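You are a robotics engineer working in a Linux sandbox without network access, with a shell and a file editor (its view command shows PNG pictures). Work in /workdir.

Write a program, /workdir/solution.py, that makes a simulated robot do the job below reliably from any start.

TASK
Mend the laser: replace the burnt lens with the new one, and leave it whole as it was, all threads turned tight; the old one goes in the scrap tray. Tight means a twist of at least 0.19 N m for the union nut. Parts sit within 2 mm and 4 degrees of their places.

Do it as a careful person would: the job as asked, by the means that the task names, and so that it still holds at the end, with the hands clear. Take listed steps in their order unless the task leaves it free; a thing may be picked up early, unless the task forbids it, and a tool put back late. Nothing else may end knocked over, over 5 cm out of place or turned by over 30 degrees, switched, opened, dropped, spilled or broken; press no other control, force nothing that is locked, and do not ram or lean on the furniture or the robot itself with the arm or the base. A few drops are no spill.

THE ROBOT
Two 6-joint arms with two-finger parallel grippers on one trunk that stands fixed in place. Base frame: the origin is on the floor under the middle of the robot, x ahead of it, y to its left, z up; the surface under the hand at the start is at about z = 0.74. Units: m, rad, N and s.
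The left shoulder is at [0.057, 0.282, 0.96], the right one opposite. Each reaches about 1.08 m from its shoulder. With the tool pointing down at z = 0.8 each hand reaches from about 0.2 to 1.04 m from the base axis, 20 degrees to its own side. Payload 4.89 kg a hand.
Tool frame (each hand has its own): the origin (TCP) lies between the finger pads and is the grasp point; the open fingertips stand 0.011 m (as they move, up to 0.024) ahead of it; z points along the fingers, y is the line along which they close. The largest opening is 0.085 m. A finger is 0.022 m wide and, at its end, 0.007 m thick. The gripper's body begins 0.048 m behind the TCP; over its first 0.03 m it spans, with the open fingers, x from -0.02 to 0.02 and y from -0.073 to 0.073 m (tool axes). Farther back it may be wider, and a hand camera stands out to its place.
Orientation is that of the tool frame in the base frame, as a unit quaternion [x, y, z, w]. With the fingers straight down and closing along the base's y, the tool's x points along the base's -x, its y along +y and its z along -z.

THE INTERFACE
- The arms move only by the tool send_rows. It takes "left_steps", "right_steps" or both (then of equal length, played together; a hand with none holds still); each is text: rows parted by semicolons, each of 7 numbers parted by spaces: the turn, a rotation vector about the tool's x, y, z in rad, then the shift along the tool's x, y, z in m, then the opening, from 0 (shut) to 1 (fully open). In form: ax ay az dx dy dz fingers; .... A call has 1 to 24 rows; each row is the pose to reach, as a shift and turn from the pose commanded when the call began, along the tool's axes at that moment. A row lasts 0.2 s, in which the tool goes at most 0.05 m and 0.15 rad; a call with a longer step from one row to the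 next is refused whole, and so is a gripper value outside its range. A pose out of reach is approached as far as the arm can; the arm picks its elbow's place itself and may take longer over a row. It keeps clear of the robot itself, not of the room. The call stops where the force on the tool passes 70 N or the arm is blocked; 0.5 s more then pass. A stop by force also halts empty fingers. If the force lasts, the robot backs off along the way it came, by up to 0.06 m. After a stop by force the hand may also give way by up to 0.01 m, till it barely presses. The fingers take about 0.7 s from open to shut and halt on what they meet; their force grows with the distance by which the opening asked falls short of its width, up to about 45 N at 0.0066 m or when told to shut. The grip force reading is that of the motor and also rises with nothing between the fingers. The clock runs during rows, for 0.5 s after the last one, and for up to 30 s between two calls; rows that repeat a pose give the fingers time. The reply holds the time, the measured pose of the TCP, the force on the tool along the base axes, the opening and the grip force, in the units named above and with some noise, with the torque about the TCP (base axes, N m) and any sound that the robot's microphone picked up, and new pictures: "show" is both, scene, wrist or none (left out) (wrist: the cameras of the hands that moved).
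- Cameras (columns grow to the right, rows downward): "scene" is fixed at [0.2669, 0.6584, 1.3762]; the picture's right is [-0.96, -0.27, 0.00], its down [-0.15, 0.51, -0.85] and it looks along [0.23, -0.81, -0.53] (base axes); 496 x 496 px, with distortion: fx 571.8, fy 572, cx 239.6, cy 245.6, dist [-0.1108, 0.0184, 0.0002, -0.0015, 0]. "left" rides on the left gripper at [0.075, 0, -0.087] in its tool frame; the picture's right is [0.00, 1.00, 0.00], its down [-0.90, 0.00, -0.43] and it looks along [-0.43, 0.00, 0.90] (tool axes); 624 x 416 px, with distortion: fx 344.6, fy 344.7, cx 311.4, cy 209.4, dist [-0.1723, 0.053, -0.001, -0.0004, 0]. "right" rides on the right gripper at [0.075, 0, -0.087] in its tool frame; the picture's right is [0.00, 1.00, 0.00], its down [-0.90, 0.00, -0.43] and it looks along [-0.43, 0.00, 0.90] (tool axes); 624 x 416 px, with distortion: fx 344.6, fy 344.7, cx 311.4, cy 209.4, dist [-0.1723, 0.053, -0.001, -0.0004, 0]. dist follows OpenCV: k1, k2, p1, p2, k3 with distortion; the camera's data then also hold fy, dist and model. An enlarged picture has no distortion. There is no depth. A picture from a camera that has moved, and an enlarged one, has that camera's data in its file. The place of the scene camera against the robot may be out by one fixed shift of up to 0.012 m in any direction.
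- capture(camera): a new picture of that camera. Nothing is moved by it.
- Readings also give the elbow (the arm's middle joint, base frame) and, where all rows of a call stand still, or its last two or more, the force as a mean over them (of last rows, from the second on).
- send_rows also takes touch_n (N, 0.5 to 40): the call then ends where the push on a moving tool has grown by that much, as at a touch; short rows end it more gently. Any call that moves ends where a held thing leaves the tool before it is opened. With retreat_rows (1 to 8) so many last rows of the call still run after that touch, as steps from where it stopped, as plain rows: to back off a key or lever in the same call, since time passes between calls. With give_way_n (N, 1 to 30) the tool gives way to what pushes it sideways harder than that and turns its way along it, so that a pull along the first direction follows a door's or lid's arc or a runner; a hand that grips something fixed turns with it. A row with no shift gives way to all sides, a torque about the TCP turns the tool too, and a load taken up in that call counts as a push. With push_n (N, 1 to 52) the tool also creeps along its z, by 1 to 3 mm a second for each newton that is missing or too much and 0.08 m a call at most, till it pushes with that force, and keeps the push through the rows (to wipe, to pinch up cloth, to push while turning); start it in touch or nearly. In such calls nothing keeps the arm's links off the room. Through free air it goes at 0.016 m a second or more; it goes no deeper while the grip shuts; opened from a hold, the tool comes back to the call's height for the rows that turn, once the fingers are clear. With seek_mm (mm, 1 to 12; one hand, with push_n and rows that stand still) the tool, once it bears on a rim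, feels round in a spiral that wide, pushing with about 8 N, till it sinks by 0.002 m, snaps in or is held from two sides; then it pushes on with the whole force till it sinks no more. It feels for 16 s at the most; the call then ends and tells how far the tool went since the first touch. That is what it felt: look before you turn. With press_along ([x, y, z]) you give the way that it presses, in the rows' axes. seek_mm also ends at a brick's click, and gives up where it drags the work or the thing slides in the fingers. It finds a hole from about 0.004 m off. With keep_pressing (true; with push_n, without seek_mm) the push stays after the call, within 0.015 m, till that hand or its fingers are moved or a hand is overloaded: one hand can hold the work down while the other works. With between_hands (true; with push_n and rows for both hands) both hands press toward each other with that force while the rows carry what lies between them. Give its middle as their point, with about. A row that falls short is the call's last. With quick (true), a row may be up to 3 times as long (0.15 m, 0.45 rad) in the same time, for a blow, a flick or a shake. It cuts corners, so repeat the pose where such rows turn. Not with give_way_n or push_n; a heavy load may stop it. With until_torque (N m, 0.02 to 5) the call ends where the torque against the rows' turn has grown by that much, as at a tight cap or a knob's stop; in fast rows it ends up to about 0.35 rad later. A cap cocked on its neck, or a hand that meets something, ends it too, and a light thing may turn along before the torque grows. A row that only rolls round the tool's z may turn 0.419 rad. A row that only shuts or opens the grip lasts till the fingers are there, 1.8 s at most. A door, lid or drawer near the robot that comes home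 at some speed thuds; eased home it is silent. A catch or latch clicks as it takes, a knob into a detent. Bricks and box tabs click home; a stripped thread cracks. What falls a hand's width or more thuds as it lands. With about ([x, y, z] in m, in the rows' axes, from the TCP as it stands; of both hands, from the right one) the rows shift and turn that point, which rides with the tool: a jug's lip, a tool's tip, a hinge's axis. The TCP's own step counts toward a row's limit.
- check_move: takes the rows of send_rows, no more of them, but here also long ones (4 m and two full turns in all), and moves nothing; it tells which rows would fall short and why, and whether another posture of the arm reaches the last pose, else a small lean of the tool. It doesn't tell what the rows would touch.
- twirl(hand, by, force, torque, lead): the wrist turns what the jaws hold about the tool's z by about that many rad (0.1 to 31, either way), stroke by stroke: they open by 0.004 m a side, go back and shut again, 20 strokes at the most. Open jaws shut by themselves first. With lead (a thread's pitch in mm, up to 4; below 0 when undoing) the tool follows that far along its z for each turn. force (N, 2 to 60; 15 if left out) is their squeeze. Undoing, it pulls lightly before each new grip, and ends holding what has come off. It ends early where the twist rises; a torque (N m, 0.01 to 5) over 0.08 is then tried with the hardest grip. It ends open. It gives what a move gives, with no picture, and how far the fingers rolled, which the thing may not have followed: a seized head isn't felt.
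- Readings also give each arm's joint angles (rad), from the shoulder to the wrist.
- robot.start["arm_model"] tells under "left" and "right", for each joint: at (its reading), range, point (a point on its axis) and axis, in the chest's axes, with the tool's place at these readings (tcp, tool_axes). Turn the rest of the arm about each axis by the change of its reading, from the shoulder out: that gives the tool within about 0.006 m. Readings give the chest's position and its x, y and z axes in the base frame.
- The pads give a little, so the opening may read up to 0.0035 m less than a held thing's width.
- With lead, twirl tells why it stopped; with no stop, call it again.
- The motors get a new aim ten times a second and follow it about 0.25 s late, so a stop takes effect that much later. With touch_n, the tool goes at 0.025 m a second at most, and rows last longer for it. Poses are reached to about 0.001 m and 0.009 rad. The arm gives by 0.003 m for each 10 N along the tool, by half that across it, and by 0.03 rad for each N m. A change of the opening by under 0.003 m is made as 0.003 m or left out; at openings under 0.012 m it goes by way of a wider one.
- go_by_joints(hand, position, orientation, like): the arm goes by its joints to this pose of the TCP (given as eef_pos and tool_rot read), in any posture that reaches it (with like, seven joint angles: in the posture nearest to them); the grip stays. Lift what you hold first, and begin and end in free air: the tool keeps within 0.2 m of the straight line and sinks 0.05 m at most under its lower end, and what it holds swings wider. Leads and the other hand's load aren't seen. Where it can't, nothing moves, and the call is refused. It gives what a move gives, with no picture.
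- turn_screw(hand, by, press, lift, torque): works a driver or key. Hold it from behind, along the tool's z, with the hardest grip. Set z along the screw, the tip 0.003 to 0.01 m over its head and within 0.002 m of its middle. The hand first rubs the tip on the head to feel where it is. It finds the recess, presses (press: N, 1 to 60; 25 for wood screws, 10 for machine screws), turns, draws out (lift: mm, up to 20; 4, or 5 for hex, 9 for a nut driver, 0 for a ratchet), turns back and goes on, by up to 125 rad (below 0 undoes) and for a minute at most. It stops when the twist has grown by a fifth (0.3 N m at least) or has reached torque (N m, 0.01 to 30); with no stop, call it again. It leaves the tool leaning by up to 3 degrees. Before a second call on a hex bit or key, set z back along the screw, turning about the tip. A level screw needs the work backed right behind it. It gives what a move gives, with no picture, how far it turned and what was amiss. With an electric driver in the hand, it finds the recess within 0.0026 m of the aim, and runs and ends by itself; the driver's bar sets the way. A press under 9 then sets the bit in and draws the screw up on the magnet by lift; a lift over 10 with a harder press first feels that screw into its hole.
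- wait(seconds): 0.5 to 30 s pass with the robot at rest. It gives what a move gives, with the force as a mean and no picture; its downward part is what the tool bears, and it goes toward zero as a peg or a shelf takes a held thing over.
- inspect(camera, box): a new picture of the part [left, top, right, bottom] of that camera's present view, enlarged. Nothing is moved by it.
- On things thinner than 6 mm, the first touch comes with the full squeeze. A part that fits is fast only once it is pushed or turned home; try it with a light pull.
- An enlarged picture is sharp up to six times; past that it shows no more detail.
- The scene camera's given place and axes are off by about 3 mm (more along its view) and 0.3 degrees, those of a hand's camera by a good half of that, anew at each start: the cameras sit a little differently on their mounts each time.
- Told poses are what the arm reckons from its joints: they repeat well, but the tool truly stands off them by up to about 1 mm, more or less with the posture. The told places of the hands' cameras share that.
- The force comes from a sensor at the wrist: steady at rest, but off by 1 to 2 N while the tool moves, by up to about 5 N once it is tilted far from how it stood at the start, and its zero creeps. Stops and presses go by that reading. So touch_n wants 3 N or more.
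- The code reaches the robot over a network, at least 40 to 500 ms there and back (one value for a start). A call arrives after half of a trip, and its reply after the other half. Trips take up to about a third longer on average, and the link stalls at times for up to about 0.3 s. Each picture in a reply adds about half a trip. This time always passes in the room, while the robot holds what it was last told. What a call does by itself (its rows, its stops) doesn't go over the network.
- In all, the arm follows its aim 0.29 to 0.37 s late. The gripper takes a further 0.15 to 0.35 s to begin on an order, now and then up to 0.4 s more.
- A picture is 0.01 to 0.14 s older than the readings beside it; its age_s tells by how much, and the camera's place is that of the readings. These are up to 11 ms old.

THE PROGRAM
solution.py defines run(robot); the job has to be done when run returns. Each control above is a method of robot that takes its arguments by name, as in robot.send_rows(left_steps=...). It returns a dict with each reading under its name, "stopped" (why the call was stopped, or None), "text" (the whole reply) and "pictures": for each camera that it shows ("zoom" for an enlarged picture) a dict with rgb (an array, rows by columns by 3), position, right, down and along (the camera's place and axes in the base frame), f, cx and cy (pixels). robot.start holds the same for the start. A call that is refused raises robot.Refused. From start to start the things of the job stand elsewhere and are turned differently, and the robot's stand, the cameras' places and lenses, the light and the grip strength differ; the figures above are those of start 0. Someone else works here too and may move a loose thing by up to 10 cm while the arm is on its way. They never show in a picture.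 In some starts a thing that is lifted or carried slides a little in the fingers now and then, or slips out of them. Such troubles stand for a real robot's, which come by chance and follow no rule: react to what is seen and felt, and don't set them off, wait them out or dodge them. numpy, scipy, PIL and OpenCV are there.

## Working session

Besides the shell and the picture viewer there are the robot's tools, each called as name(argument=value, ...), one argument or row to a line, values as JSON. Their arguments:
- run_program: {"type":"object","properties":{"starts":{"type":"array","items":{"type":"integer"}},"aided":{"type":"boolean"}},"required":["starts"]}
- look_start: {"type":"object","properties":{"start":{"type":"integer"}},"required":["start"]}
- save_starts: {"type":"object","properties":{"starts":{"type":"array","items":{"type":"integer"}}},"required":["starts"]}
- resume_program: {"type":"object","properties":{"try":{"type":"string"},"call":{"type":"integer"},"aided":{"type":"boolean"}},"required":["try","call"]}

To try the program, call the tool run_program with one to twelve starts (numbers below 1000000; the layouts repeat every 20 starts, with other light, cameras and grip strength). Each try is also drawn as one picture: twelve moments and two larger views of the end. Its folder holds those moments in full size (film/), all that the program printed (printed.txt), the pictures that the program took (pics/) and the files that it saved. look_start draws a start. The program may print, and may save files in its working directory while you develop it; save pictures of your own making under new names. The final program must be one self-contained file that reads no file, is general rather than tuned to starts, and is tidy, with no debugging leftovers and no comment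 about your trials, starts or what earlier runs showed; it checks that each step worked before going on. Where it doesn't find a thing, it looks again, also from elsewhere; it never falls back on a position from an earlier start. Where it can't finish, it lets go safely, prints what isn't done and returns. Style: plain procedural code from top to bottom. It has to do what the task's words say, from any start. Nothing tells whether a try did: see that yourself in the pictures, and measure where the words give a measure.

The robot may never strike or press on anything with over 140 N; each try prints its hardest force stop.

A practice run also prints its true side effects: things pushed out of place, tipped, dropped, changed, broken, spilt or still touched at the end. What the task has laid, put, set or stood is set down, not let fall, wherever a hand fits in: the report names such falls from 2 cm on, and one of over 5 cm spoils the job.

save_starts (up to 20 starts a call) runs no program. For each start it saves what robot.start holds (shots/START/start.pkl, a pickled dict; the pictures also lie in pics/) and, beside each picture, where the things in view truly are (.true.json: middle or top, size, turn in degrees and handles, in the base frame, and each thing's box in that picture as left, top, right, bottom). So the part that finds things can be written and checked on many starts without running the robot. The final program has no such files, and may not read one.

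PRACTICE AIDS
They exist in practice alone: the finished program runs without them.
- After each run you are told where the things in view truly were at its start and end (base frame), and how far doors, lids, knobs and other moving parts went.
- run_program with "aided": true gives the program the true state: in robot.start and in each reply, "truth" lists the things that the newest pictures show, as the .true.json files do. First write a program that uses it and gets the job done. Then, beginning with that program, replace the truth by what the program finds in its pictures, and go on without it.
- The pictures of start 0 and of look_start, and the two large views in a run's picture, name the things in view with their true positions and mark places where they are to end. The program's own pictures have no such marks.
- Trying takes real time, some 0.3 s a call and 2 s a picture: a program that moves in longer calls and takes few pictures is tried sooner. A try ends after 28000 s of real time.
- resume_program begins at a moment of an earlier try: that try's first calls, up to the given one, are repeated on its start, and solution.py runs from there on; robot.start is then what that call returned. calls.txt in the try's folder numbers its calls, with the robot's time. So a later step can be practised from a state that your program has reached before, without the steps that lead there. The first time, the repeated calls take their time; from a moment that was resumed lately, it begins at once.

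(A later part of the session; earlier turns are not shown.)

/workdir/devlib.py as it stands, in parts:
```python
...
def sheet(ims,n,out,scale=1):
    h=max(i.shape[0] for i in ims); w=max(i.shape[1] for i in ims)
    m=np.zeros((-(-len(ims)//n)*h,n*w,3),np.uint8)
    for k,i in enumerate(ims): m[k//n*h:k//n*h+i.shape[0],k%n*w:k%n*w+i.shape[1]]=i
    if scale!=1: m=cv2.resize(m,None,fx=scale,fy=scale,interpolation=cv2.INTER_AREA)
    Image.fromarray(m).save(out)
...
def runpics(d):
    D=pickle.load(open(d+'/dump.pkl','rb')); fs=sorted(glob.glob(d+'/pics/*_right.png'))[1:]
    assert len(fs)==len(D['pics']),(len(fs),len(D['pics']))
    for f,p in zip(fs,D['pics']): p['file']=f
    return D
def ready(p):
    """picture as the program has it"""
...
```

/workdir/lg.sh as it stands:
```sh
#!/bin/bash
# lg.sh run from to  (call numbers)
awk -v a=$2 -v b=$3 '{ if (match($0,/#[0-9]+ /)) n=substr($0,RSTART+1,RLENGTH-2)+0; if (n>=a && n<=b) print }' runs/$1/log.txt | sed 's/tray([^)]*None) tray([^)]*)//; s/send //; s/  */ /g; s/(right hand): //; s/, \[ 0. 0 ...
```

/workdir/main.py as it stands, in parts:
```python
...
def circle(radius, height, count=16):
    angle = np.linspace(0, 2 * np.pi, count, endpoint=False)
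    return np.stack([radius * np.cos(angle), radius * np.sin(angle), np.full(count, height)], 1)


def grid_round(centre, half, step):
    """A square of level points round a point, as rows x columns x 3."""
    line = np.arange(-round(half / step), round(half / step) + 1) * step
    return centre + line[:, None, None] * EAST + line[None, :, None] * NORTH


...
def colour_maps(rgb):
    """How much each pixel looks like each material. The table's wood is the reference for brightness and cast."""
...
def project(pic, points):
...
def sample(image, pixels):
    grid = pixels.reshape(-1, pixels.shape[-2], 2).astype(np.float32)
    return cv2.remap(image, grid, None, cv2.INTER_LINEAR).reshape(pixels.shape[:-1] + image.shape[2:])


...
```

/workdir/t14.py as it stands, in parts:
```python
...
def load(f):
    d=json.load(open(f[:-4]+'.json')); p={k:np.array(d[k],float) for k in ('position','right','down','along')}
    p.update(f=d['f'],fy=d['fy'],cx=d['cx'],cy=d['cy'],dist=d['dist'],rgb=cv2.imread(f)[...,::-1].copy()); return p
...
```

```bash
cd /workdir && python - <<'E'
import json,glob
for s in (0,1,3,4):
    f=glob.glob('shots/%d/**/*scene*.true.json'%s,recursive=True)
    d=json.load(open(f[0]))
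    d=d if isinstance(d,list) else d.get('things',d)
    print(s)
    for o in d:
        print('  ',{k:v for k,v in o.items() if k not in('box',)})
E
```

```text
0
   {'name': 'new lens', 'centre': [0.573, 0.05, 0.748], 'size': [0.044, 0.044, 0.016], 'yaw': 166.0, 'tilt': 0, 'foot_top_z': [0.74, 0.756]}
   {'name': 'outer cone', 'centre': [0.48, 0.065, 0.876], 'size': [0.044, 0.044, 0.034], 'yaw': -90.0, 'tilt': 0, 'foot_top_z': [0.859, 0.893]}
   {'name': 'union nut', 'centre': [0.48, 0.065, 0.839], 'size': [0.058, 0.058, 0.071], 'yaw': -90.0, 'tilt': 0, 'foot_top_z': [0.804, 0.875]}
   {'name': 'scrap tray', 'top': [0.536, -0.076, 0.744], 'size': [0.112, 0.092], 'yaw': 117.0}
   {'name': 'black sample mount', 'centre': [0.5, -0.2, 0.75], 'size': [0.04, 0.04, 0.02], 'yaw': -90.0, 'tilt': 0, 'foot_top_z': [0.74, 0.76]}
   {'name': 'scrap tray', 'centre': [0.536, -0.076, 0.752], 'size': [0.12, 0.1, 0.025], 'yaw': -63.0, 'tilt': 0, 'foot_top_z': [0.74, 0.765]}
   {'name': 'sample box left back ear', 'centre': [0.549, -0.289, 0.741], 'handles': [[0.565, -0.297, 0.741]], 'moves': 'turns', 'axis': [0.0, -1.0, 0.0], 'pivot': [0.527, -0.288, 0.741], 'now': 0.0, 'shut_open': [90.0, 0.0]}
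   {'name': 'green sample mount', 'centre': [0.39, -0.2, 0.75], 'size': [0.04, 0.04, 0.02], 'yaw': -90.0, 'tilt': 0, 'foot_top_z': [0.74, 0.76]}
   {'name': 'nozzle tip', 'centre': [0.405, 0.312, 0.756], 'size': [0.02, 0.02, 0.032], 'yaw': 90.0, 'tilt': 0, 'foot_top_z': [0.74, 0.772]}
   {'name': 'sample box left side', 'centre': [0.453, -0.289, 0.741], 'moves': 'turns', 'axis': [1.0, 0.0, 0.0], 'pivot': [0.453, -0.308, 0.741], 'now': 0.0, 'shut_open': [90.0, 0.0]}
   {'name': 'nozzle tip', 'centre': [0.405, 0.362, 0.756], 'size': [0.02, 0.02, 0.032], 'yaw': 90.0, 'tilt': 0, 'foot_top_z': [0.74, 0.772]}
   {'name': 'nozzle tip', 'centre': [0.355, 0.312, 0.756], 'size': [0.02, 0.02, 0.032], 'yaw': 90.0, 'tilt': 0, 'foot_top_z': [0.74, 0.772]}
   {'name': 'sample box left lid wing', 'centre': [0.643, -0.298, 0.741], 'handles': [[0.652, -0.29, 0.741]], 'moves': 'turns', 'axis': [1.0, 0.0, 0.0], 'pivot': [0.641, -0.313, 0.741], 'now': 0.0, 'shut_open': [90.0, 0.0]}
   {'name': 'nozzle tip', 'centre': [0.355, 0.362, 0.756], 'size': [0.02, 0.02, 0.032], 'yaw': 90.0, 'tilt': 0, 'foot_top_z': [0.74, 0.772]}
   {'name': 'blue tray', 'centre': [0.555, 0.408, 0.757], 'size': [0.216, 0.216, 0.035], 'yaw': -90.0, 'tilt': 0, 'foot_top_z': [0.74, 0.775]}
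   {'name': 'head leaflet', 'centre': [0.73, 0.038, 0.873], 'size': [0.42, 0.193, 0.265], 'yaw': -89.0, 'tilt': 0, 'foot_top_z': [0.74, 1.005]}
1
   {'name': 'new lens', 'centre': [0.489, 0.155, 0.748], 'size': [0.044, 0.044, 0.016], 'yaw': 68.0, 'tilt': 0, 'foot_top_z': [0.74, 0.756]}
   {'name': 'outer cone', 'centre': [0.53, 0.015, 0.876], 'size': [0.044, 0.044, 0.034], 'yaw': -90.0, 'tilt': 0, 'foot_top_z': [0.859, 0.893]}
   {'name': 'union nut', 'centre': [0.53, 0.015, 0.839], 'size': [0.058, 0.058, 0.071], 'yaw': -90.0, 'tilt': 0, 'foot_top_z': [0.804, 0.875]}
   {'name': 'scrap tray', 'top': [0.599, -0.12, 0.744], 'size': [0.112, 0.092], 'yaw': 104.0}
   {'name': 'nozzle tip', 'centre': [0.455, 0.262, 0.756], 'size': [0.02, 0.02, 0.032], 'yaw': 90.0, 'tilt': 0, 'foot_top_z': [0.74, 0.772]}
   {'name': 'nozzle tip', 'centre': [0.455, 0.312, 0.756], 'size': [0.02, 0.02, 0.032], 'yaw': 90.0, 'tilt': 0, 'foot_top_z': [0.74, 0.772]}
   {'name': 'nozzle tip', 'centre': [0.405, 0.262, 0.756], 'size': [0.02, 0.02, 0.032], 'yaw': 90.0, 'tilt': 0, 'foot_top_z': [0.74, 0.772]}
   {'name': 'nozzle tip', 'centre': [0.405, 0.312, 0.756], 'size': [0.02, 0.02, 0.032], 'yaw': 90.0, 'tilt': 0, 'foot_top_z': [0.74, 0.772]}
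   {'name': 'nozzle tip', 'centre': [0.355, 0.262, 0.756], 'size': [0.02, 0.02, 0.032], 'yaw': 90.0, 'tilt': 0, 'foot_top_z': [0.74, 0.772]}
   {'name': 'blue tray', 'centre': [0.605, 0.358, 0.757], 'size': [0.216, 0.216, 0.035], 'yaw': -90.0, 'tilt': 0, 'foot_top_z': [0.74, 0.775]}
   {'name': 'black sample mount', 'centre': [0.55, -0.25, 0.75], 'size': [0.04, 0.04, 0.02], 'yaw': -90.0, 'tilt': 0, 'foot_top_z': [0.74, 0.76]}
   {'name': 'nozzle tip', 'centre': [0.355, 0.312, 0.756], 'size': [0.02, 0.02, 0.032], 'yaw': 90.0, 'tilt': 0, 'foot_top_z': [0.74, 0.772]}
   {'name': 'green sample mount', 'centre': [0.44, -0.25, 0.75], 'size': [0.04, 0.04, 0.02], 'yaw': -90.0, 'tilt': 0, 'foot_top_z': [0.74, 0.76]}
   {'name': 'sample box left side', 'centre': [0.503, -0.339, 0.741], 'moves': 'turns', 'axis': [1.0, 0.0, 0.0], 'pivot': [0.503, -0.358, 0.741], 'now': 0.0, 'shut_open': [90.0, 0.0]}
   {'name': 'scrap tray', 'centre': [0.599, -0.12, 0.752], 'size': [0.12, 0.1, 0.025], 'yaw': -76.0, 'tilt': 0, 'foot_top_z': [0.74, 0.765]}
   {'name': 'sample box left back ear', 'centre': [0.599, -0.339, 0.741], 'handles': [[0.615, -0.347, 0.741]], 'moves': 'turns', 'axis': [0.0, -1.0, 0.0], 'pivot': [0.577, -0.338, 0.741], 'now': 0.0, 'shut_open': [90.0, 0.0]}
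3
   {'name': 'new lens', 'centre': [0.638, 0.118, 0.748], 'size': [0.044, 0.044, 0.016], 'yaw': 112.0, 'tilt': 0, 'foot_top_z': [0.74, 0.756]}
   {'name': 'outer cone', 'centre': [0.53, 0.065, 0.876], 'size': [0.044, 0.044, 0.034], 'yaw': -90.0, 'tilt': 0, 'foot_top_z': [0.859, 0.893]}
   {'name': 'union nut', 'centre': [0.53, 0.065, 0.839], 'size': [0.058, 0.058, 0.071], 'yaw': -90.0, 'tilt': 0, 'foot_top_z': [0.804, 0.875]}
   {'name': 'scrap tray', 'top': [0.637, -0.054, 0.744], 'size': [0.112, 0.092], 'yaw': 107.0}
   {'name': 'blue tray', 'centre': [0.605, 0.408, 0.757], 'size': [0.216, 0.216, 0.035], 'yaw': -90.0, 'tilt': 0, 'foot_top_z': [0.74, 0.775]}
   {'name': 'nozzle tip', 'centre': [0.455, 0.312, 0.756], 'size': [0.02, 0.02, 0.032], 'yaw': 90.0, 'tilt': 0, 'foot_top_z': [0.74, 0.772]}
   {'name': 'nozzle tip', 'centre': [0.455, 0.362, 0.756], 'size': [0.02, 0.02, 0.032], 'yaw': 90.0, 'tilt': 0, 'foot_top_z': [0.74, 0.772]}
   {'name': 'black sample mount', 'centre': [0.55, -0.2, 0.75], 'size': [0.04, 0.04, 0.02], 'yaw': -90.0, 'tilt': 0, 'foot_top_z': [0.74, 0.76]}
   {'name': 'head leaflet', 'centre': [0.844, 0.093, 0.873], 'size': [0.42, 0.193, 0.265], 'yaw': -94.0, 'tilt': 0, 'foot_top_z': [0.74, 1.005]}
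   {'name': 'nozzle tip', 'centre': [0.405, 0.312, 0.756], 'size': [0.02, 0.02, 0.032], 'yaw': 90.0, 'tilt': 0, 'foot_top_z': [0.74, 0.772]}
   {'name': 'green sample mount', 'centre': [0.44, -0.2, 0.75], 'size': [0.04, 0.04, 0.02], 'yaw': -90.0, 'tilt': 0, 'foot_top_z': [0.74, 0.76]}
   {'name': 'scrap tray', 'centre': [0.637, -0.054, 0.752], 'size': [0.12, 0.1, 0.025], 'yaw': -73.0, 'tilt': 0, 'foot_top_z': [0.74, 0.765]}
   {'name': 'nozzle tip', 'centre': [0.405, 0.362, 0.756], 'size': [0.02, 0.02, 0.032], 'yaw': 90.0, 'tilt': 0, 'foot_top_z': [0.74, 0.772]}
   {'name': 'sample box left side', 'centre': [0.503, -0.289, 0.741], 'moves': 'turns', 'axis': [1.0, 0.0, 0.0], 'pivot': [0.503, -0.308, 0.741], 'now': 0.0, 'shut_open': [90.0, 0.0]}
   {'name': 'sample box left back ear', 'centre': [0.599, -0.289, 0.741], 'handles': [[0.615, -0.297, 0.741]], 'moves': 'turns', 'axis': [0.0, -1.0, 0.0], 'pivot': [0.577, -0.288, 0.741], 'now': 0.0, 'shut_open': [90.0, 0.0]}
   {'name': 'nozzle tip', 'centre': [0.355, 0.312, 0.756], 'size': [0.02, 0.02, 0.032], 'yaw': 90.0, 'tilt': 0, 'foot_top_z': [0.74, 0.772]}
4
   {'name': 'new lens', 'centre': [0.414, 0.016, 0.748], 'size': [0.044, 0.044, 0.016], 'yaw': 164.0, 'tilt': 0, 'foot_top_z': [0.74, 0.756]}
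   {'name': 'outer cone', 'centre': [0.48, -0.085, 0.876], 'size': [0.044, 0.044, 0.034], 'yaw': -90.0, 'tilt': 0, 'foot_top_z': [0.859, 0.893]}
   {'name': 'union nut', 'centre': [0.48, -0.085, 0.839], 'size': [0.058, 0.058, 0.071], 'yaw': -90.0, 'tilt': 0, 'foot_top_z': [0.804, 0.875]}
   {'name': 'scrap tray', 'top': [0.612, -0.166, 0.744], 'size': [0.112, 0.092], 'yaw': 62.0}
   {'name': 'blue tray', 'centre': [0.555, 0.258, 0.757], 'size': [0.216, 0.216, 0.035], 'yaw': -90.0, 'tilt': 0, 'foot_top_z': [0.74, 0.775]}
   {'name': 'nozzle tip', 'centre': [0.405, 0.162, 0.756], 'size': [0.02, 0.02, 0.032], 'yaw': 90.0, 'tilt': 0, 'foot_top_z': [0.74, 0.772]}
   {'name': 'nozzle tip', 'centre': [0.405, 0.212, 0.756], 'size': [0.02, 0.02, 0.032], 'yaw': 90.0, 'tilt': 0, 'foot_top_z': [0.74, 0.772]}
   {'name': 'black sample mount', 'centre': [0.5, -0.35, 0.75], 'size': [0.04, 0.04, 0.02], 'yaw': -90.0, 'tilt': 0, 'foot_top_z': [0.74, 0.76]}
   {'name': 'nozzle tip', 'centre': [0.355, 0.162, 0.756], 'size': [0.02, 0.02, 0.032], 'yaw': 90.0, 'tilt': 0, 'foot_top_z': [0.74, 0.772]}
   {'name': 'nozzle tip', 'centre': [0.355, 0.212, 0.756], 'size': [0.02, 0.02, 0.032], 'yaw': 90.0, 'tilt': 0, 'foot_top_z': [0.74, 0.772]}
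   {'name': 'green sample mount', 'centre': [0.39, -0.35, 0.75], 'size': [0.04, 0.04, 0.02], 'yaw': -90.0, 'tilt': 0, 'foot_top_z': [0.74, 0.76]}
   {'name': 'scrap tray', 'centre': [0.612, -0.166, 0.752], 'size': [0.12, 0.1, 0.025], 'yaw': -118.0, 'tilt': 0, 'foot_top_z': [0.74, 0.765]}
   {'name': 'nozzle tip', 'centre': [0.305, 0.162, 0.756], 'size': [0.02, 0.02, 0.032], 'yaw': 90.0, 'tilt': 0, 'foot_top_z': [0.74, 0.772]}
   {'name': 'nozzle tip', 'centre': [0.305, 0.212, 0.756], 'size': [0.02, 0.02, 0.032], 'yaw': 90.0, 'tilt': 0, 'foot_top_z': [0.74, 0.772]}
   {'name': 'sample box left side', 'centre': [0.453, -0.439, 0.741], 'moves': 'turns', 'axis': [1.0, 0.0, 0.0], 'pivot': [0.453, -0.458, 0.741], 'now': 0.0, 'shut_open': [90.0, 0.0]}
   {'name': 'sample box left back ear', 'centre': [0.549, -0.439, 0.741], 'handles': [[0.565, -0.447, 0.741]], 'moves': 'turns', 'axis': [0.0, -1.0, 0.0], 'pivot': [0.527, -0.438, 0.741], 'now': 0.0, 'shut_open': [90.0, 0.0]}
```

```bash
cd /workdir && cat > t20.py <<'E'
import re,sys,json,glob,numpy as np,pickle
for run in sys.argv[1:]:
    s=int(run.split('start')[1])%20
    lf=None
    for f in glob.glob('shots/*/**/*.true.json',recursive=True):
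        if int(f.split('/')[1])%20!=s: continue
        d=json.load(open(f)); d=d if isinstance(d,list) else d.get('things',d)
        for o in d:
            if 'leaflet' in o['name'] and 'size' in o: lf=lf or {}; lf[o['name']]=(o['centre'],o['size'],o['yaw'])
    print('==',run,lf)
    L=open('runs/%s/log.txt'%run).read().split('\n')
    last=max(i for i,l in enumerate(L) if 'LAND' in l) if any('LAND' in l for l in L) else 0
    prev=None
    for l in L[last:]:
        m=re.search(r'#(\d+) .* p \[(.*?)\] F \[(.*?)\]',l)
        if not m: continue
        p=np.array(m[2].split(),float); F=np.array(m[3].split(','),float)
        if prev is not None and np.linalg.norm(p-prev)>10:
            inside=False
            for c,sz,yaw in (lf or {}).values():
                a=np.radians(yaw); R=np.array([[np.cos(a),np.sin(a)],[-np.sin(a),np.cos(a)]])
                for q in np.linspace(prev,p,30):
                    u,v=R@(q[:2]/1000-c[:2]); v=abs(v) if False else v
                    depth=v+sz[1]/2+.06
                    if abs(u)<sz[0]/2+.08 and 0<depth and v<sz[1]/2+.06 and q[2]/1000-.024<.74+min(1.4*depth,.266): inside=True
            if inside or np.linalg.norm(F)>2.2: print('  #',m[1],prev.round(),'->',p.round(),F,'INSIDE' if inside else '')
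        prev=p
E
python t20.py 032_start11000 032_start11003 032_start12001 032_start12004 031_start101; ls runs/031_start101
```

```text
== 032_start11000 {'head leaflet': ([0.73, 0.038, 0.873], [0.42, 0.193, 0.265], -89.0)}
  # 276 [554. 289. 930.] -> [ 764. -206.  930.] [-0.4  0.9  0.1] INSIDE
  # 277 [ 764. -206.  930.] -> [ 764. -205.  861.] [-2.5  0.5  3.8] INSIDE
  # 282 [ 764. -206.  860.] -> [ 765. -206.  930.] [ 0.4 -0.2 -0.8] INSIDE
  # 283 [ 765. -206.  930.] -> [ 480.   66. 1070.] [ 0.5  0.1 -0.4] INSIDE
  # 286 [ 480.   66. 1070.] -> [705. -70. 930.] [-0.3  0.6 -0.2] INSIDE
  # 287 [705. -70. 930.] -> [705. -71. 860.] [-0.1  0.6  0.5] INSIDE
  # 293 [705. -70. 860.] -> [705. -71. 930.] [0.3 0.4 0. ] INSIDE
  # 294 [705. -71. 930.] -> [670. 100. 930.] [-0.1 -0.4 -0.3] INSIDE
  # 295 [670. 100. 930.] -> [670. 100. 860.] [0.  0.1 0.3] INSIDE
  # 301 [670.  99. 861.] -> [670.  99. 931.] [-0.2  0.2 -0.9] INSIDE
  # 320 [370. 400. 930.] -> [754. 110. 930.] [-0.8  0.9  0.3] INSIDE
  # 321 [754. 110. 930.] -> [754. 110. 860.] [-1.2 -0.2  2.7] INSIDE
  # 327 [755. 110. 860.] -> [755. 110. 929.] [ 0.   0.3 -0.6] INSIDE
  # 328 [755. 110. 929.] -> [753. 145. 930.] [ 0.4  0.2 -0.3] INSIDE
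  # 329 [753. 145. 930.] -> [754. 145. 860.] [0.6 0.3 0.1] INSIDE
  # 334 [753. 145. 860.] -> [753. 145. 930.] [ 0.   0.2 -0.6] INSIDE
  # 335 [753. 145. 930.] -> [ 380.  -34. 1071.] [0.4 0.5 0.1] INSIDE
  # 338 [ 380.  -34. 1071.] -> [749. -50. 930.] [ 0.  -0.2  0. ] INSIDE
  # 339 [749. -50. 930.] -> [749. -50. 860.] [0.3 0.2 0. ] INSIDE
  # 345 [750. -51. 860.] -> [750. -50. 930.] [ 0.2  0.1 -0.2] INSIDE
  # 346 [750. -50. 930.] -> [ 245. -151.  930.] [ 0.4  0.8 -0.6] INSIDE
  # 388 [ 428.  265. 1071.] -> [767. 128. 931.] [0.  0.5 0.6] INSIDE
  # 389 [767. 128. 931.] -> [767. 127. 861.] [0.4 0.  0.4] INSIDE
  # 394 [768. 128. 860.] -> [768. 127. 931.] [-0.2  0.3 -0.3] INSIDE
  # 395 [768. 127. 931.] -> [ 430. -134. 1072.] [ 0.3  0.5 -0.4] INSIDE
  # 398 [ 430. -134. 1072.] -> [854. -51. 931.] [-2.3 -0.2  2.8] INSIDE
  # 399 [854. -51. 931.] -> [854. -51. 861.] [-2.1 -0.8  3.4] INSIDE
  # 405 [855. -51. 860.] -> [855. -51. 929.] [ 0.2 -0.1 -0.4] INSIDE
  # 406 [855. -51. 929.] -> [ 865. -180.  930.] [-0.3  1.8  0.3] INSIDE
  # 407 [ 865. -180.  930.] -> [ 864. -181.  860.] [-0.1  0.   0.4] INSIDE
  # 413 [ 864. -180.  860.] -> [ 864. -180.  930.] [ 0.9  0.4 -1. ] INSIDE
  # 414 [ 864. -180.  930.] -> [ 819. -106.  930.] [0.3 0.3 0. ] INSIDE
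  # 415 [ 819. -106.  930.] -> [ 820. -106.  861.] [0.5 0.2 0. ] INSIDE
  # 421 [ 820. -106.  860.] -> [ 819. -106. 1040.] [ 0.6  0.5 -0.3] INSIDE
== 032_start11003 {'head leaflet': ([0.844, 0.093, 0.873], [0.42, 0.193, 0.265], -94.0)}
  # 332 [550.   6. 940.] -> [805. -44. 930.] [ 0.4  0.5 -0.2] INSIDE
  # 333 [805. -44. 930.] -> [805. -44. 860.] [-0.9  0.8  2.4] INSIDE
  # 339 [805. -45. 860.] -> [804. -45. 929.] [ 0.6 -0.6 -0.3] INSIDE
  # 340 [804. -45. 929.] -> [ 315. -260.  931.] [1.2 0.6 0.8] INSIDE
  # 390 [565. 296. 930.] -> [850.  -2. 932.] [-0.7  1.1  1.3] INSIDE
  # 391 [850.  -2. 932.] -> [851.  -2. 861.] [-0.5 -0.8  2.7] INSIDE
  # 397 [851.  -3. 860.] -> [851.  -2. 928.] [ 0.5 -0.2 -0.6] INSIDE
  # 398 [851.  -2. 928.] -> [855. -44. 931.] [ 0.4 -0.3 -0.5] INSIDE
  # 399 [855. -44. 931.] -> [854. -44. 860.] [0.8 0.  0.6] INSIDE
  # 404 [855. -44. 860.] -> [855. -44. 930.] [1.1 0.2 0.4] INSIDE
  # 405 [855. -44. 930.] -> [ 530.   65. 1070.] [ 1.1 -0.2  0.1] INSIDE
  # 487 [774. 118. 929.] -> [774. 117. 861.] [ 0.4 -0.5  0. ] INSIDE
  # 492 [775. 118. 860.] -> [776. 118. 930.] [0.  0.1 0.1] INSIDE
  # 496 [ 481. -134. 1070.] -> [864. -27. 931.] [0.1 0.4 0.1] INSIDE
  # 497 [864. -27. 931.] -> [864. -27. 861.] [ 0.8 -0.1  0.4] INSIDE
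  # 503 [863. -27. 860.] -> [863. -27. 929.] [ 0.2 -0.4 -0.4] INSIDE
  # 504 [863. -27. 929.] -> [840. -10. 929.] [ 0.6 -0.3 -0.3] INSIDE
  # 505 [840. -10. 929.] -> [840.  -9. 861.] [ 0.4 -0.3  0. ] INSIDE
  # 511 [840. -10. 860.] -> [839. -10. 994.] [0.3 0.1 0.1] INSIDE
== 032_start12001 None
  # 435 [ 861. -219.  931.] -> [ 861. -219.  862.] [-0.7 -0.9  2.2] 
== 032_start12004 None
  # 294 [ 495. -351.  930.] -> [ 874. -111.  929.] [-2.  -0.8  1.6] 
  # 295 [ 874. -111.  929.] -> [ 874. -112.  858.] [-2.   0.1  2.6] 
== 031_start101 None
calls.txt
film
film.png
pics
printed.txt
solution.pyTraceback (most recent call last):
  File "/workdir/t20.py", line 11, in <module>
    L=open('runs/%s/log.txt'%run).read().split('\n')
      ~~~~^^^^^^^^^^^^^^^^^^^^^^^
FileNotFoundError: [Errno 2] No such file or directory: 'runs/031_start101/log.txt'
```

```bash
cd /workdir && cat t12.py devlib.py | head -90; ./lg.sh 032_start11003 305 335 200 | grep -v fit_rims
```

```text
import pickle,glob,numpy as np,cv2,sys
sys.path.insert(0,'/workdir')
import main as M
from types import SimpleNamespace
from scipy.ndimage import distance_transform_edt as edt, maximum_filter
ims=[]
for f in sorted(sum([glob.glob('/workdir/runs/%s*/dump.pkl'%a) for a in sys.argv[1:]],[]))[-8:]:
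    j=SimpleNamespace(**pickle.load(open(f,'rb'))['job'])
    floor=j.ever_bare|(M.beyond_tray(j,j.cells)<0); off=.005*edt(~floor); ok=floor|(maximum_filter(off,21)<.06)
    im=np.zeros(floor.shape+(3,),np.uint8); im[ok]=(0,160,255); im[floor]=(200,200,200)
    ims.append(cv2.resize(im[::-1,::-1],None,fx=1.5,fy=1.5,interpolation=0))
while len(ims)%4: ims.append(ims[0]*0)
cv2.imwrite('/workdir/a.png',np.vstack([np.hstack(ims[i:i+4]) for i in range(0,len(ims),4)]))
import json, glob, pickle, numpy as np, cv2
from PIL import Image
def load(f):
    d=json.load(open(f[:-4]+'.json')); d={k:(np.array(v,float) if isinstance(v,list) else v) for k,v in d.items()}
    d['rgb']=np.array(Image.open(f).convert('RGB')); d['file']=f; return d
def truth0(s):
    T={}
    for f in glob.glob(f'/workdir/shots/{s%20}/pics/*.true.json'):
        for o in json.load(open(f))['things']: T[o['name']]=o
    return T
def sheet(ims,n,out,scale=1):
    h=max(i.shape[0] for i in ims); w=max(i.shape[1] for i in ims)
    m=np.zeros((-(-len(ims)//n)*h,n*w,3),np.uint8)
    for k,i in enumerate(ims): m[k//n*h:k//n*h+i.shape[0],k%n*w:k%n*w+i.shape[1]]=i
    if scale!=1: m=cv2.resize(m,None,fx=scale,fy=scale,interpolation=cv2.INTER_AREA)
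    Image.fromarray(m).save(out)
def toolframe(p):
    a=np.arctan2(.43,.9); 
    x=-np.cos(a)*p['down']-np.sin(a)*p['along']; z=-np.sin(a)*p['down']+np.cos(a)*p['along']; y=p['right']
    return p['position']-.075*x+.087*z,np.stack([x,y,z],1)
def overlay(pic,part,foot,axis,half=None,scale=None,size=380,txt=''):
    import vis
    pts,uv,seen=vis.rims_in_sight(pic,part,foot,axis)
    c=(uv.reshape(-1,2).min(0)+uv.reshape(-1,2).max(0))/2; half=half or np.ptp(uv.reshape(-1,2),axis=0).max()*.6; k=size/2/half
    M=np.array([[k,0,size/2-k*c[0]],[0,k,size/2-k*c[1]]])
    im=cv2.warpAffine((255*(pic['rgb']/255.)**0.7).astype(np.uint8),M,(size,size),flags=cv2.INTER_CUBIC)
    for q in uv[:,::2][seen[:,::2]]: cv2.circle(im,tuple(np.rint((M@[*q,1])*8).astype(int)),6,(0,255,0),-1,cv2.LINE_AA,3)
    cv2.putText(im,txt,(3,14),0,.45,(0,0,255),1,cv2.LINE_AA)
    return im
def runpics(d):
    D=pickle.load(open(d+'/dump.pkl','rb')); fs=sorted(glob.glob(d+'/pics/*_right.png'))[1:]
    assert len(fs)==len(D['pics']),(len(fs),len(D['pics']))
    for f,p in zip(fs,D['pics']): p['file']=f
    return D
def ready(p):
    """picture as the program has it"""
    import main as M
    from scipy.spatial.transform import Rotation as R
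    q=load(p['file']); q['position']=q['position']+R.from_quat(p['quat']).apply(p['cam']); q.update(M.colour_maps(q['rgb']))
    half=p['width']/2-0.004; t=R.from_quat(p['quat'])
    (l,top),(r,_)=M.project(q,p['position']+t.apply([[0.016,-half,0.024],[0.016,half,0.024]]))
    q['open']=np.ones(q['rgb'].shape[:2],np.float32); q['open'][int(top):,:int(l)]=q['open'][int(top):,int(r):]=0
    q['tcp']=p['position']; q['gradient']=M.gradients(q['rgb']); return q
def crop(pic,c,half=0.036,size=300):
    import main as M
    uv=M.project(pic,np.array([c]))[0]; k=size/2/(half*pic['f']/((c-pic['position'])@pic['along']))
    A=np.array([[k,0,size/2-k*uv[0]],[0,k,size/2-k*uv[1]]])
    return cv2.warpAffine(pic['rgb'],A,(size,size),flags=cv2.INTER_CUBIC),A
 #305 t590.0 n1 p [484.7 80.6 940.4] F [1.0, 0.1, 0.1] Tz 0.0 w 0.0852 g 0.1 
 #307 t594.0 n12 p [484.8 80.8 939.9] F [0.3, -0.1, 0.3] Tz 0.01 w 0.0852 g 0.0 
 << recognise n18 None merit 0.000 pic62
 #309 t596.9 n2 p [484.8 80.8 939.9] F [0.6, -0.1, 0.1] Tz 0.01 w 0.0852 g 0.0 
 #310 t599.3 n7 p [740.1 15.4 929.3] F [0.5, 0.5, 0.0] Tz -0.01 w 0.0852 g 0.1 
 #311 t600.7 n2 p [739.9 15.4 859.6] F [0.6, -0.2, 0.2] Tz 0.0 w 0.0852 g 0.0 
 #312 t602.0 n1 p [739.9 15.4 859.7] F [0.6, -0.3, -0.2] Tz 0.02 w 0.0852 g 0.1 
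 #314 t605.9 n12 p [739.9 15.4 859.7] F [0.4, -0.4, 0.1] Tz 0.0 w 0.0852 g 0.0 
 << recognise n18 None merit 0.000 pic64
 #316 t608.8 n2 p [739.9 15.4 859.7] F [0.3, -0.6, 0.3] Tz 0.01 w 0.0852 g 0.0 
 #317 t610.4 n2 p [739.6 15.5 929.8] F [0.8, -0.2, -0.7] Tz -0.01 w 0.0852 g 0.0 
 #318 t612.6 n6 p [544.2 120.5 939.9] F [-0.2, -0.2, 0.2] Tz -0.01 w 0.0852 g 0.1 
 #319 t613.8 n1 p [544.6 120.3 940. ] F [1.0, -0.3, 0.0] Tz -0.02 w 0.0852 g 0.0 
 #321 t617.7 n12 p [545.3 120.5 940.7] F [1.1, 0.1, 0.1] Tz 0.02 w 0.0852 g 0.1 
 << recognise n18 None merit 0.000 pic66
 #323 t622.6 n12 p [ 430.5 -35. 1069.8] F [1.1, 0.1, -0.2] Tz -0.01 w 0.0852 g 0.1 
 << blobs list9
 #325 t624.6 n2 p [ 430.6 -34.8 1069.8] F [0.9, -0.2, 0.1] Tz -0.01 w 0.0852 g 0.1 
 #326 t626.7 n5 p [549.8 5.5 939.5] F [0.5, 0.0, 0.5] Tz 0.01 w 0.0852 g 0.1 
 #327 t627.9 n1 p [549.7 5.2 939.8] F [-0.2, -0.1, 0.6] Tz 0.02 w 0.0852 g 0.1 
 #329 t631.9 n12 p [550.3 5.4 939.6] F [0.8, -0.1, -0.2] Tz 0.0 w 0.0852 g 0.1 
 << recognise n18 None merit 0.000 pic69
 #331 t634.7 n2 p [550.3 5.5 939.6] F [0.6, 0.1, -0.2] Tz 0.0 w 0.0852 g 0.1 
 #332 t637.0 n7 p [805.2 -44.5 929.8] F [0.4, 0.5, -0.2] Tz 0.01 w 0.0852 g 0.1 
 #333 t638.4 n2 p [804.8 -44.3 860.5] F [-0.9, 0.8, 2.4] Tz -0.06 w 0.0852 g 0.4 
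 #334 t639.8 n1 p [804.7 -44.4 860.2] F [-0.1, 0.1, 1.4] Tz -0.05 w 0.0852 g 0.0 
```

```bash
cd /workdir && python - <<'E'
import sys; sys.path.insert(0,'/workdir')
from devlib import *
import main as M
D=runpics('runs/032_start11003')
ims=[]
for p in D['pics']:
    if p['n'] in (324,) or p['n']==313 :
        q=load(p['file']); m=M.colour_maps(q['rgb'])
        wood=cv2.morphologyEx(m['wood'].astype(np.float32), cv2.MORPH_OPEN, np.ones((7, 7), np.uint8))
        im=q['rgb'].copy(); uv=M.project(q,np.array([[.805,-.0445,.74]]))[0]; cv2.circle(im,tuple(uv.astype(int)),6,(255,0,0),2)
        ims+= [im,np.dstack([(wood*255).astype(np.uint8)]*3)]
sheet(ims,2,'a.png',0.8)
E
```

```text
(no output)
```

View /workdir/a.png

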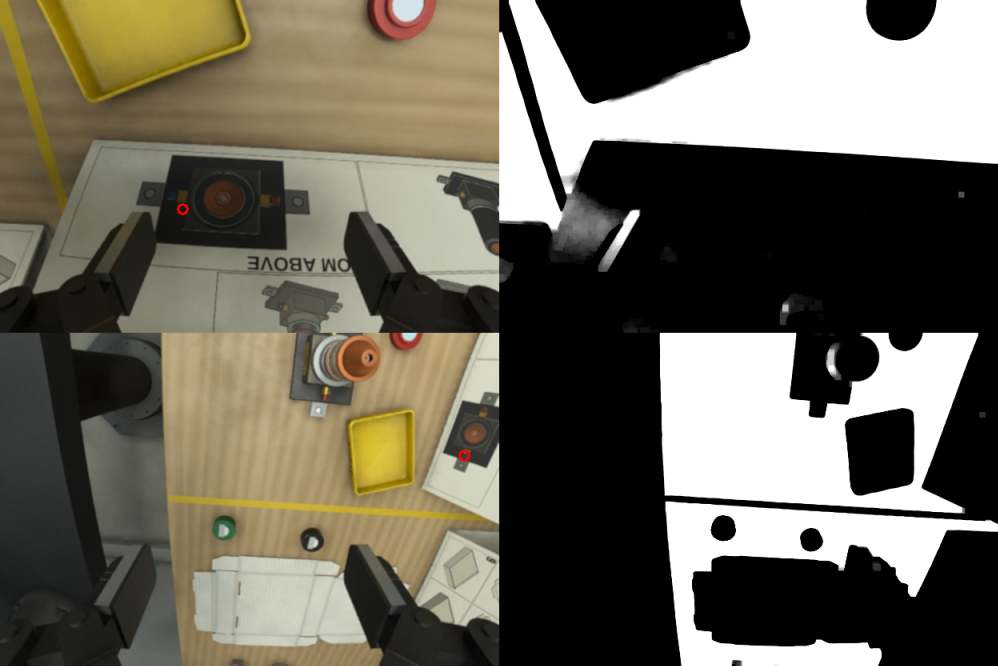

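```bash
cd /workdir && nproc && ls -d runs/*/ | wc -l && ls runs/*/dump.pkl | wc -l && cat > t21.py <<'E'
import sys; sys.path.insert(0,'/workdir')
from devlib import *
import main as M, json
from multiprocessing import Pool
LF={}
for f in glob.glob('shots/*/**/*.true.json',recursive=True):
    s=int(f.split('/')[1])%20
    for o in json.load(open(f))['things']:
        if o['name']=='head leaflet' and 'size' in o: LF[s]=o
def one(d):
    s=int(d.split('start')[1].split('_')[0])%20
    if s not in LF: return None
    try: D=runpics(d)
    except Exception: return None
    o=LF[s]; a=np.radians(o['yaw']); c=np.array(o['centre'])
    U=np.array([np.cos(a),np.sin(a),0]); V=np.array([-np.sin(a),np.cos(a),0])
    u,v=np.meshgrid(np.arange(-.19,.19,.005),np.arange(.015,.15,.005))
    P=c*[1,1,0]+u[...,None]*U+(v[...,None]-.0965)*V+(.74+1.4*v[...,None])*M.UP
    head=D['job']['head']
    W=np.array([head+[x,y,0] for x in np.arange(-.19,-.14,.005) for y in np.arange(-.1,.1,.005)]).reshape(10,-1,3) if False else M.grid_round(head+[-.15,0,0],.035,.005)
    out=[]
    for p in D['pics'][:70]:
        if p['held']: continue
        q=ready(p)
        if q['position'][2]<.93: continue
        image = cv2.GaussianBlur(q['rgb'].astype(np.float32) / 255, (0, 0), 0.8)
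        wood=cv2.morphologyEx(q['wood'].astype(np.float32), cv2.MORPH_OPEN, np.ones((7, 7), np.uint8))
        row=[]
        for X in (P,W):
            px=M.project(q,X); seen=(M.sample(q['open'],px)>.99)&((X-q['position'])@q['along']>.05); w=M.sample(wood,px)[seen]
            row+=[len(w)]+[(w>t).sum() for t in (.3,.5,.7,.9)]
        out.append(row)
    return d,np.array(out)
if __name__=='__main__':
    print(sorted(LF))
    ds=sorted(f[:-9] for f in glob.glob('runs/0[23]*/dump.pkl'))
    with Pool(4) as p: R=[r for r in p.map(one,ds) if r and len(r[1])]
    for d,a in R:
        t=a.sum(0); print(d[5:],'leaf',t[:5].tolist(),'worst',a[:,1:5].max(0).tolist(),'wood',np.round(t[6:]/max(t[5],1),3).tolist())
E
time python t21.py | awk 'NR==1 || !/worst \[0, 0, 0, 0\]/' | head -70
```

```text
2
137
85
[0, 2, 3, 5, 8, 9, 12, 13, 14, 15, 17, 19]
020_start1000 leaf [8145, 5, 4, 2, 2] worst [3, 2, 2, 2] wood [0.911, 0.908, 0.906, 0.903]
020_start1002 leaf [10260, 1165, 862, 742, 499] worst [471, 458, 446, 383] wood [0.777, 0.774, 0.77, 0.767]
020_start1005 leaf [8184, 506, 257, 72, 5] worst [459, 251, 68, 3] wood [0.898, 0.895, 0.892, 0.889]
020_start1008 leaf [6250, 2, 0, 0, 0] worst [2, 0, 0, 0] wood [1.0, 1.0, 1.0, 1.0]
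020_start1009 leaf [6046, 2, 0, 0, 0] worst [2, 0, 0, 0] wood [0.67, 0.666, 0.661, 0.653]
021_start0 leaf [12950, 6, 3, 2, 1] worst [4, 2, 1, 1] wood [0.684, 0.672, 0.664, 0.655]
021_start12 leaf [7903, 2, 2, 0, 0] worst [2, 2, 0, 0] wood [0.921, 0.918, 0.916, 0.912]
022_start1020 leaf [20549, 1962, 1684, 1194, 1052] worst [811, 796, 789, 782] wood [0.904, 0.904, 0.901, 0.899]
022_start4023 leaf [11009, 15, 2, 2, 1] worst [6, 2, 2, 1] wood [0.671, 0.665, 0.66, 0.658]
023_start8003 leaf [13408, 17, 0, 0, 0] worst [16, 0, 0, 0] wood [0.598, 0.596, 0.593, 0.588]
023_start9008 leaf [10814, 232, 222, 214, 211] worst [80, 77, 71, 71] wood [0.642, 0.635, 0.63, 0.623]
024_start7002 leaf [13574, 2, 2, 0, 0] worst [2, 2, 0, 0] wood [0.625, 0.624, 0.622, 0.621]
024_start8003 leaf [14100, 3, 0, 0, 0] worst [2, 0, 0, 0] wood [0.555, 0.552, 0.549, 0.544]
024_start9009 leaf [6697, 1, 0, 0, 0] worst [1, 0, 0, 0] wood [0.697, 0.689, 0.687, 0.68]
025_start8005 leaf [18999, 1, 0, 0, 0] worst [1, 0, 0, 0] wood [0.613, 0.604, 0.598, 0.594]
026_start1033 leaf [13552, 2, 0, 0, 0] worst [2, 0, 0, 0] wood [0.945, 0.945, 0.943, 0.941]
026_start6034 leaf [10722, 2, 0, 0, 0] worst [2, 0, 0, 0] wood [0.652, 0.645, 0.641, 0.633]
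029_start60 leaf [12735, 7, 4, 4, 0] worst [2, 2, 2, 0] wood [0.664, 0.658, 0.654, 0.649]
032_start11000 leaf [25115, 43, 40, 37, 36] worst [27, 27, 27, 27] wood [0.893, 0.89, 0.889, 0.887]
032_start11002 leaf [12054, 2, 0, 0, 0] worst [2, 0, 0, 0] wood [0.938, 0.935, 0.933, 0.93]
032_start11003 leaf [20917, 84, 42, 17, 13] worst [41, 25, 16, 13] wood [0.952, 0.95, 0.948, 0.946]
032_start12000 leaf [24254, 915, 838, 654, 562] worst [427, 425, 423, 382] wood [1.0, 1.0, 1.0, 1.0]
032_start12002 leaf [23196, 1077, 1047, 1030, 1012] worst [465, 451, 443, 436] wood [1.0, 1.0, 1.0, 1.0]
032_start12003 leaf [20772, 5726, 5601, 5493, 5205] worst [432, 424, 411, 404] wood [0.976, 0.976, 0.976, 0.975]
real	0m55.876s
user	1m15.085s
sys	0m3.379s
```

```bash
cd /workdir && cat > t22.py <<'E'
import sys; sys.path.insert(0,'/workdir')
from t21 import *
ims=[]
for d in sys.argv[1:]:
    d='runs/'+d; s=int(d.split('start')[1].split('_')[0])%20; D=runpics(d)
    o=LF[s]; a=np.radians(o['yaw']); c=np.array(o['centre'])
    U=np.array([np.cos(a),np.sin(a),0]); V=np.array([-np.sin(a),np.cos(a),0])
    u,v=np.meshgrid(np.arange(-.19,.19,.005),np.arange(.015,.15,.005))
    P=c*[1,1,0]+u[...,None]*U+(v[...,None]-.0965)*V+(.74+1.4*v[...,None])*M.UP
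    best=(0,None)
    for p in D['pics'][:70]:
        if p['held']: continue
        q=ready(p)
        if q['position'][2]<.93: continue
        wood=cv2.morphologyEx(q['wood'].astype(np.float32), cv2.MORPH_OPEN, np.ones((7, 7), np.uint8))
        px=M.project(q,P); seen=(M.sample(q['open'],px)>.99)&((P-q['position'])@q['along']>.05); w=M.sample(wood,px); n=(w[seen]>.3).sum()
        if n>best[0]:
            im=q['rgb'].copy()
            for x in px[seen&(w>.3)]: cv2.circle(im,tuple(x.astype(int)),1,(255,0,0),-1)
            best=(n,im)
    ims.append(best[1])
sheet(ims,2,'a.png',.8)
E
python t22.py 020_start1002 020_start1005 032_start12003 032_start12000 022_start1020 023_start9008
```

```text
(no output)
```

View /workdir/a.png

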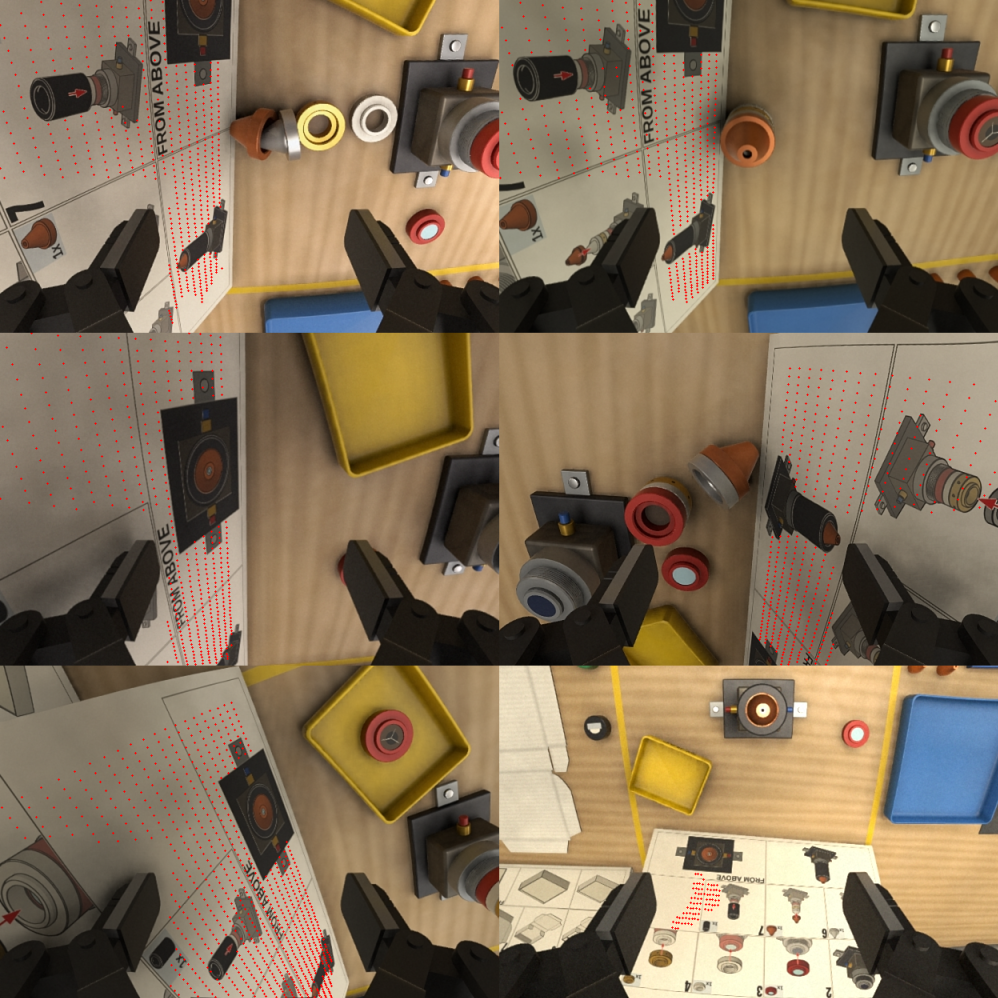

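```bash
cd /workdir && cat > t23.py <<'E'
import sys; sys.path.insert(0,'/workdir')
from devlib import *
from multiprocessing import Pool
def one(d):
    fs=sorted(glob.glob(d+'/pics/*_right.png'))[1:]
    out=[]
    for f in fs[:45]:
        image=cv2.GaussianBlur(np.array(Image.open(f).convert('RGB'))[::2,::2].astype(np.float32)/255,(0,0),.8)
        hue,sat,val=cv2.split(cv2.cvtColor(image,cv2.COLOR_RGB2HSV))
        woody=(hue>12)&(hue<60)&(sat>.2)&(sat<.6)&(val>.25)
        if woody.mean()<.03: out.append((np.nan,)*4); continue
        r=np.median(image[woody],0); s=1-r[2]/r[0]
        if not out: s0=s
        w2=woody&(sat>.7*s0); r2=np.median(image[w2],0) if w2.mean()>.03 else r*np.nan
        out.append((s,1-r2[2]/r2[0],r[0],r2[0]))
    return d,np.array(out)
if __name__=='__main__':
    ds=sorted(glob.glob('runs/02[0-7]*')+glob.glob('runs/03*'))
    with Pool(2) as p: R=p.map(one,ds)
    pickle.dump(R,open('t23.pkl','wb'))
    for d,a in R:
        if len(a)<5: continue
        rel=a[:,0]/a[0,0]; rel2=a[:,1]/a[0,0]
        print(d[5:],'first %.2f v%.2f'%(a[0,0],a[0,2]),'old min %.2f med %.2f max %.2f'%(np.nanmin(rel),np.nanmedian(rel),np.nanmax(rel)),' new min %.2f max %.2f nan %d/%d'%(np.nanmin(rel2),np.nanmax(rel2),np.isnan(rel2).sum(),np.isnan(rel).sum()))
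E
time python t23.py > t23.txt; sort -k7 -n t23.txt | head -22; echo; sort -k9 -n t23.txt | sed -n '1,4p;$p'; echo; sort -k3 -n t23.txt | sed -n '1,4p;$p'; wc -l t23.txt
```

```text
022_start1020 first 0.41 v0.61 old min 0.65 med 1.01 max 1.06  new min 0.97 max 1.07 nan 0/0
032_start12003 first 0.40 v0.56 old min 0.78 med 1.02 max 1.07  new min 0.97 max 1.07 nan 0/0
032_start12000 first 0.42 v0.51 old min 0.80 med 1.00 max 1.07  new min 0.98 max 1.08 nan 0/0
020_start1002 first 0.39 v0.70 old min 0.85 med 1.04 max 1.09  new min 1.02 max 1.10 nan 0/0
027_start54 first 0.27 v0.50 old min 0.88 med 0.99 max 1.06  new min 0.88 max 1.06 nan 0/0
020_start1005 first 0.41 v0.60 old min 0.89 med 1.04 max 1.07  new min 1.01 max 1.07 nan 0/0
027_start60 first 0.29 v0.63 old min 0.89 med 1.00 max 1.09  new min 0.89 max 1.09 nan 0/0
021_start0 first 0.38 v1.00 old min 0.90 med 1.03 max 1.14  new min 0.95 max 1.19 nan 0/0
027_start58 first 0.36 v0.47 old min 0.90 med 0.99 max 1.04  new min 0.90 max 1.04 nan 0/0
031_start100 first 0.34 v0.57 old min 0.90 med 0.98 max 1.07  new min 0.90 max 1.07 nan 0/0
022_start3022 first 0.31 v0.47 old min 0.91 med 0.98 max 1.00  new min 0.91 max 1.00 nan 0/0
022_start6025 first 0.36 v0.54 old min 0.91 med 0.99 max 1.02  new min 0.91 max 1.03 nan 0/0
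023_start7001 first 0.37 v0.52 old min 0.91 med 0.99 max 1.02  new min 0.91 max 1.02 nan 0/0
025_start9011 first 0.30 v0.51 old min 0.91 med 1.01 max 1.06  new min 0.91 max 1.06 nan 0/0
020_start1001 first 0.32 v0.56 old min 0.92 med 0.99 max 1.01  new min 0.92 max 1.01 nan 0/0
023_start8003 first 0.44 v0.58 old min 0.92 med 1.02 max 1.06  new min 1.01 max 1.07 nan 0/0
024_start8003 first 0.44 v0.58 old min 0.92 med 1.02 max 1.06  new min 1.00 max 1.08 nan 0/0
031_start104 first 0.45 v0.55 old min 0.92 med 1.02 max 1.05  new min 0.97 max 1.05 nan 0/0
031_start108 first 0.36 v0.47 old min 0.92 med 0.99 max 1.04  new min 0.92 max 1.04 nan 0/0
031_start109 first 0.38 v0.63 old min 0.92 med 1.01 max 1.04  new min 0.93 max 1.04 nan 0/0
032_start11000 first 0.32 v0.63 old min 0.92 med 0.98 max 1.04  new min 0.92 max 1.04 nan 0/0
032_start12001 first 0.33 v0.51 old min 0.92 med 1.00 max 1.04  new min 0.92 max 1.04 nan 0/0

020_start1009 first 0.35 v0.64 old min 0.96 med 0.98 max 1.06  new min 0.96 max 1.06 nan 0/0
022_start3022 first 0.31 v0.47 old min 0.91 med 0.98 max 1.00  new min 0.91 max 1.00 nan 0/0
025_start3022 first 0.31 v0.47 old min 0.93 med 0.98 max 1.03  new min 0.93 max 1.03 nan 0/0
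031_start100 first 0.34 v0.57 old min 0.90 med 0.98 max 1.07  new min 0.90 max 1.07 nan 0/0
031_start107 first 0.38 v0.50 old min 1.00 med 1.19 max 1.24  new min 1.16 max 1.25 nan 0/0

027_start54 first 0.27 v0.50 old min 0.88 med 0.99 max 1.06  new min 0.88 max 1.06 nan 0/0
027_start60 first 0.29 v0.63 old min 0.89 med 1.00 max 1.09  new min 0.89 max 1.09 nan 0/0
025_start9011 first 0.30 v0.51 old min 0.91 med 1.01 max 1.06  new min 0.91 max 1.06 nan 0/0
031_start103 first 0.30 v0.57 old min 0.95 med 1.03 max 1.12  new min 0.95 max 1.12 nan 0/0
031_start104 first 0.45 v0.55 old min 0.92 med 1.02 max 1.05  new min 0.97 max 1.05 nan 0/0
72 t23.txt
real	0m57.178s
user	0m54.824s
sys	0m5.680s
```

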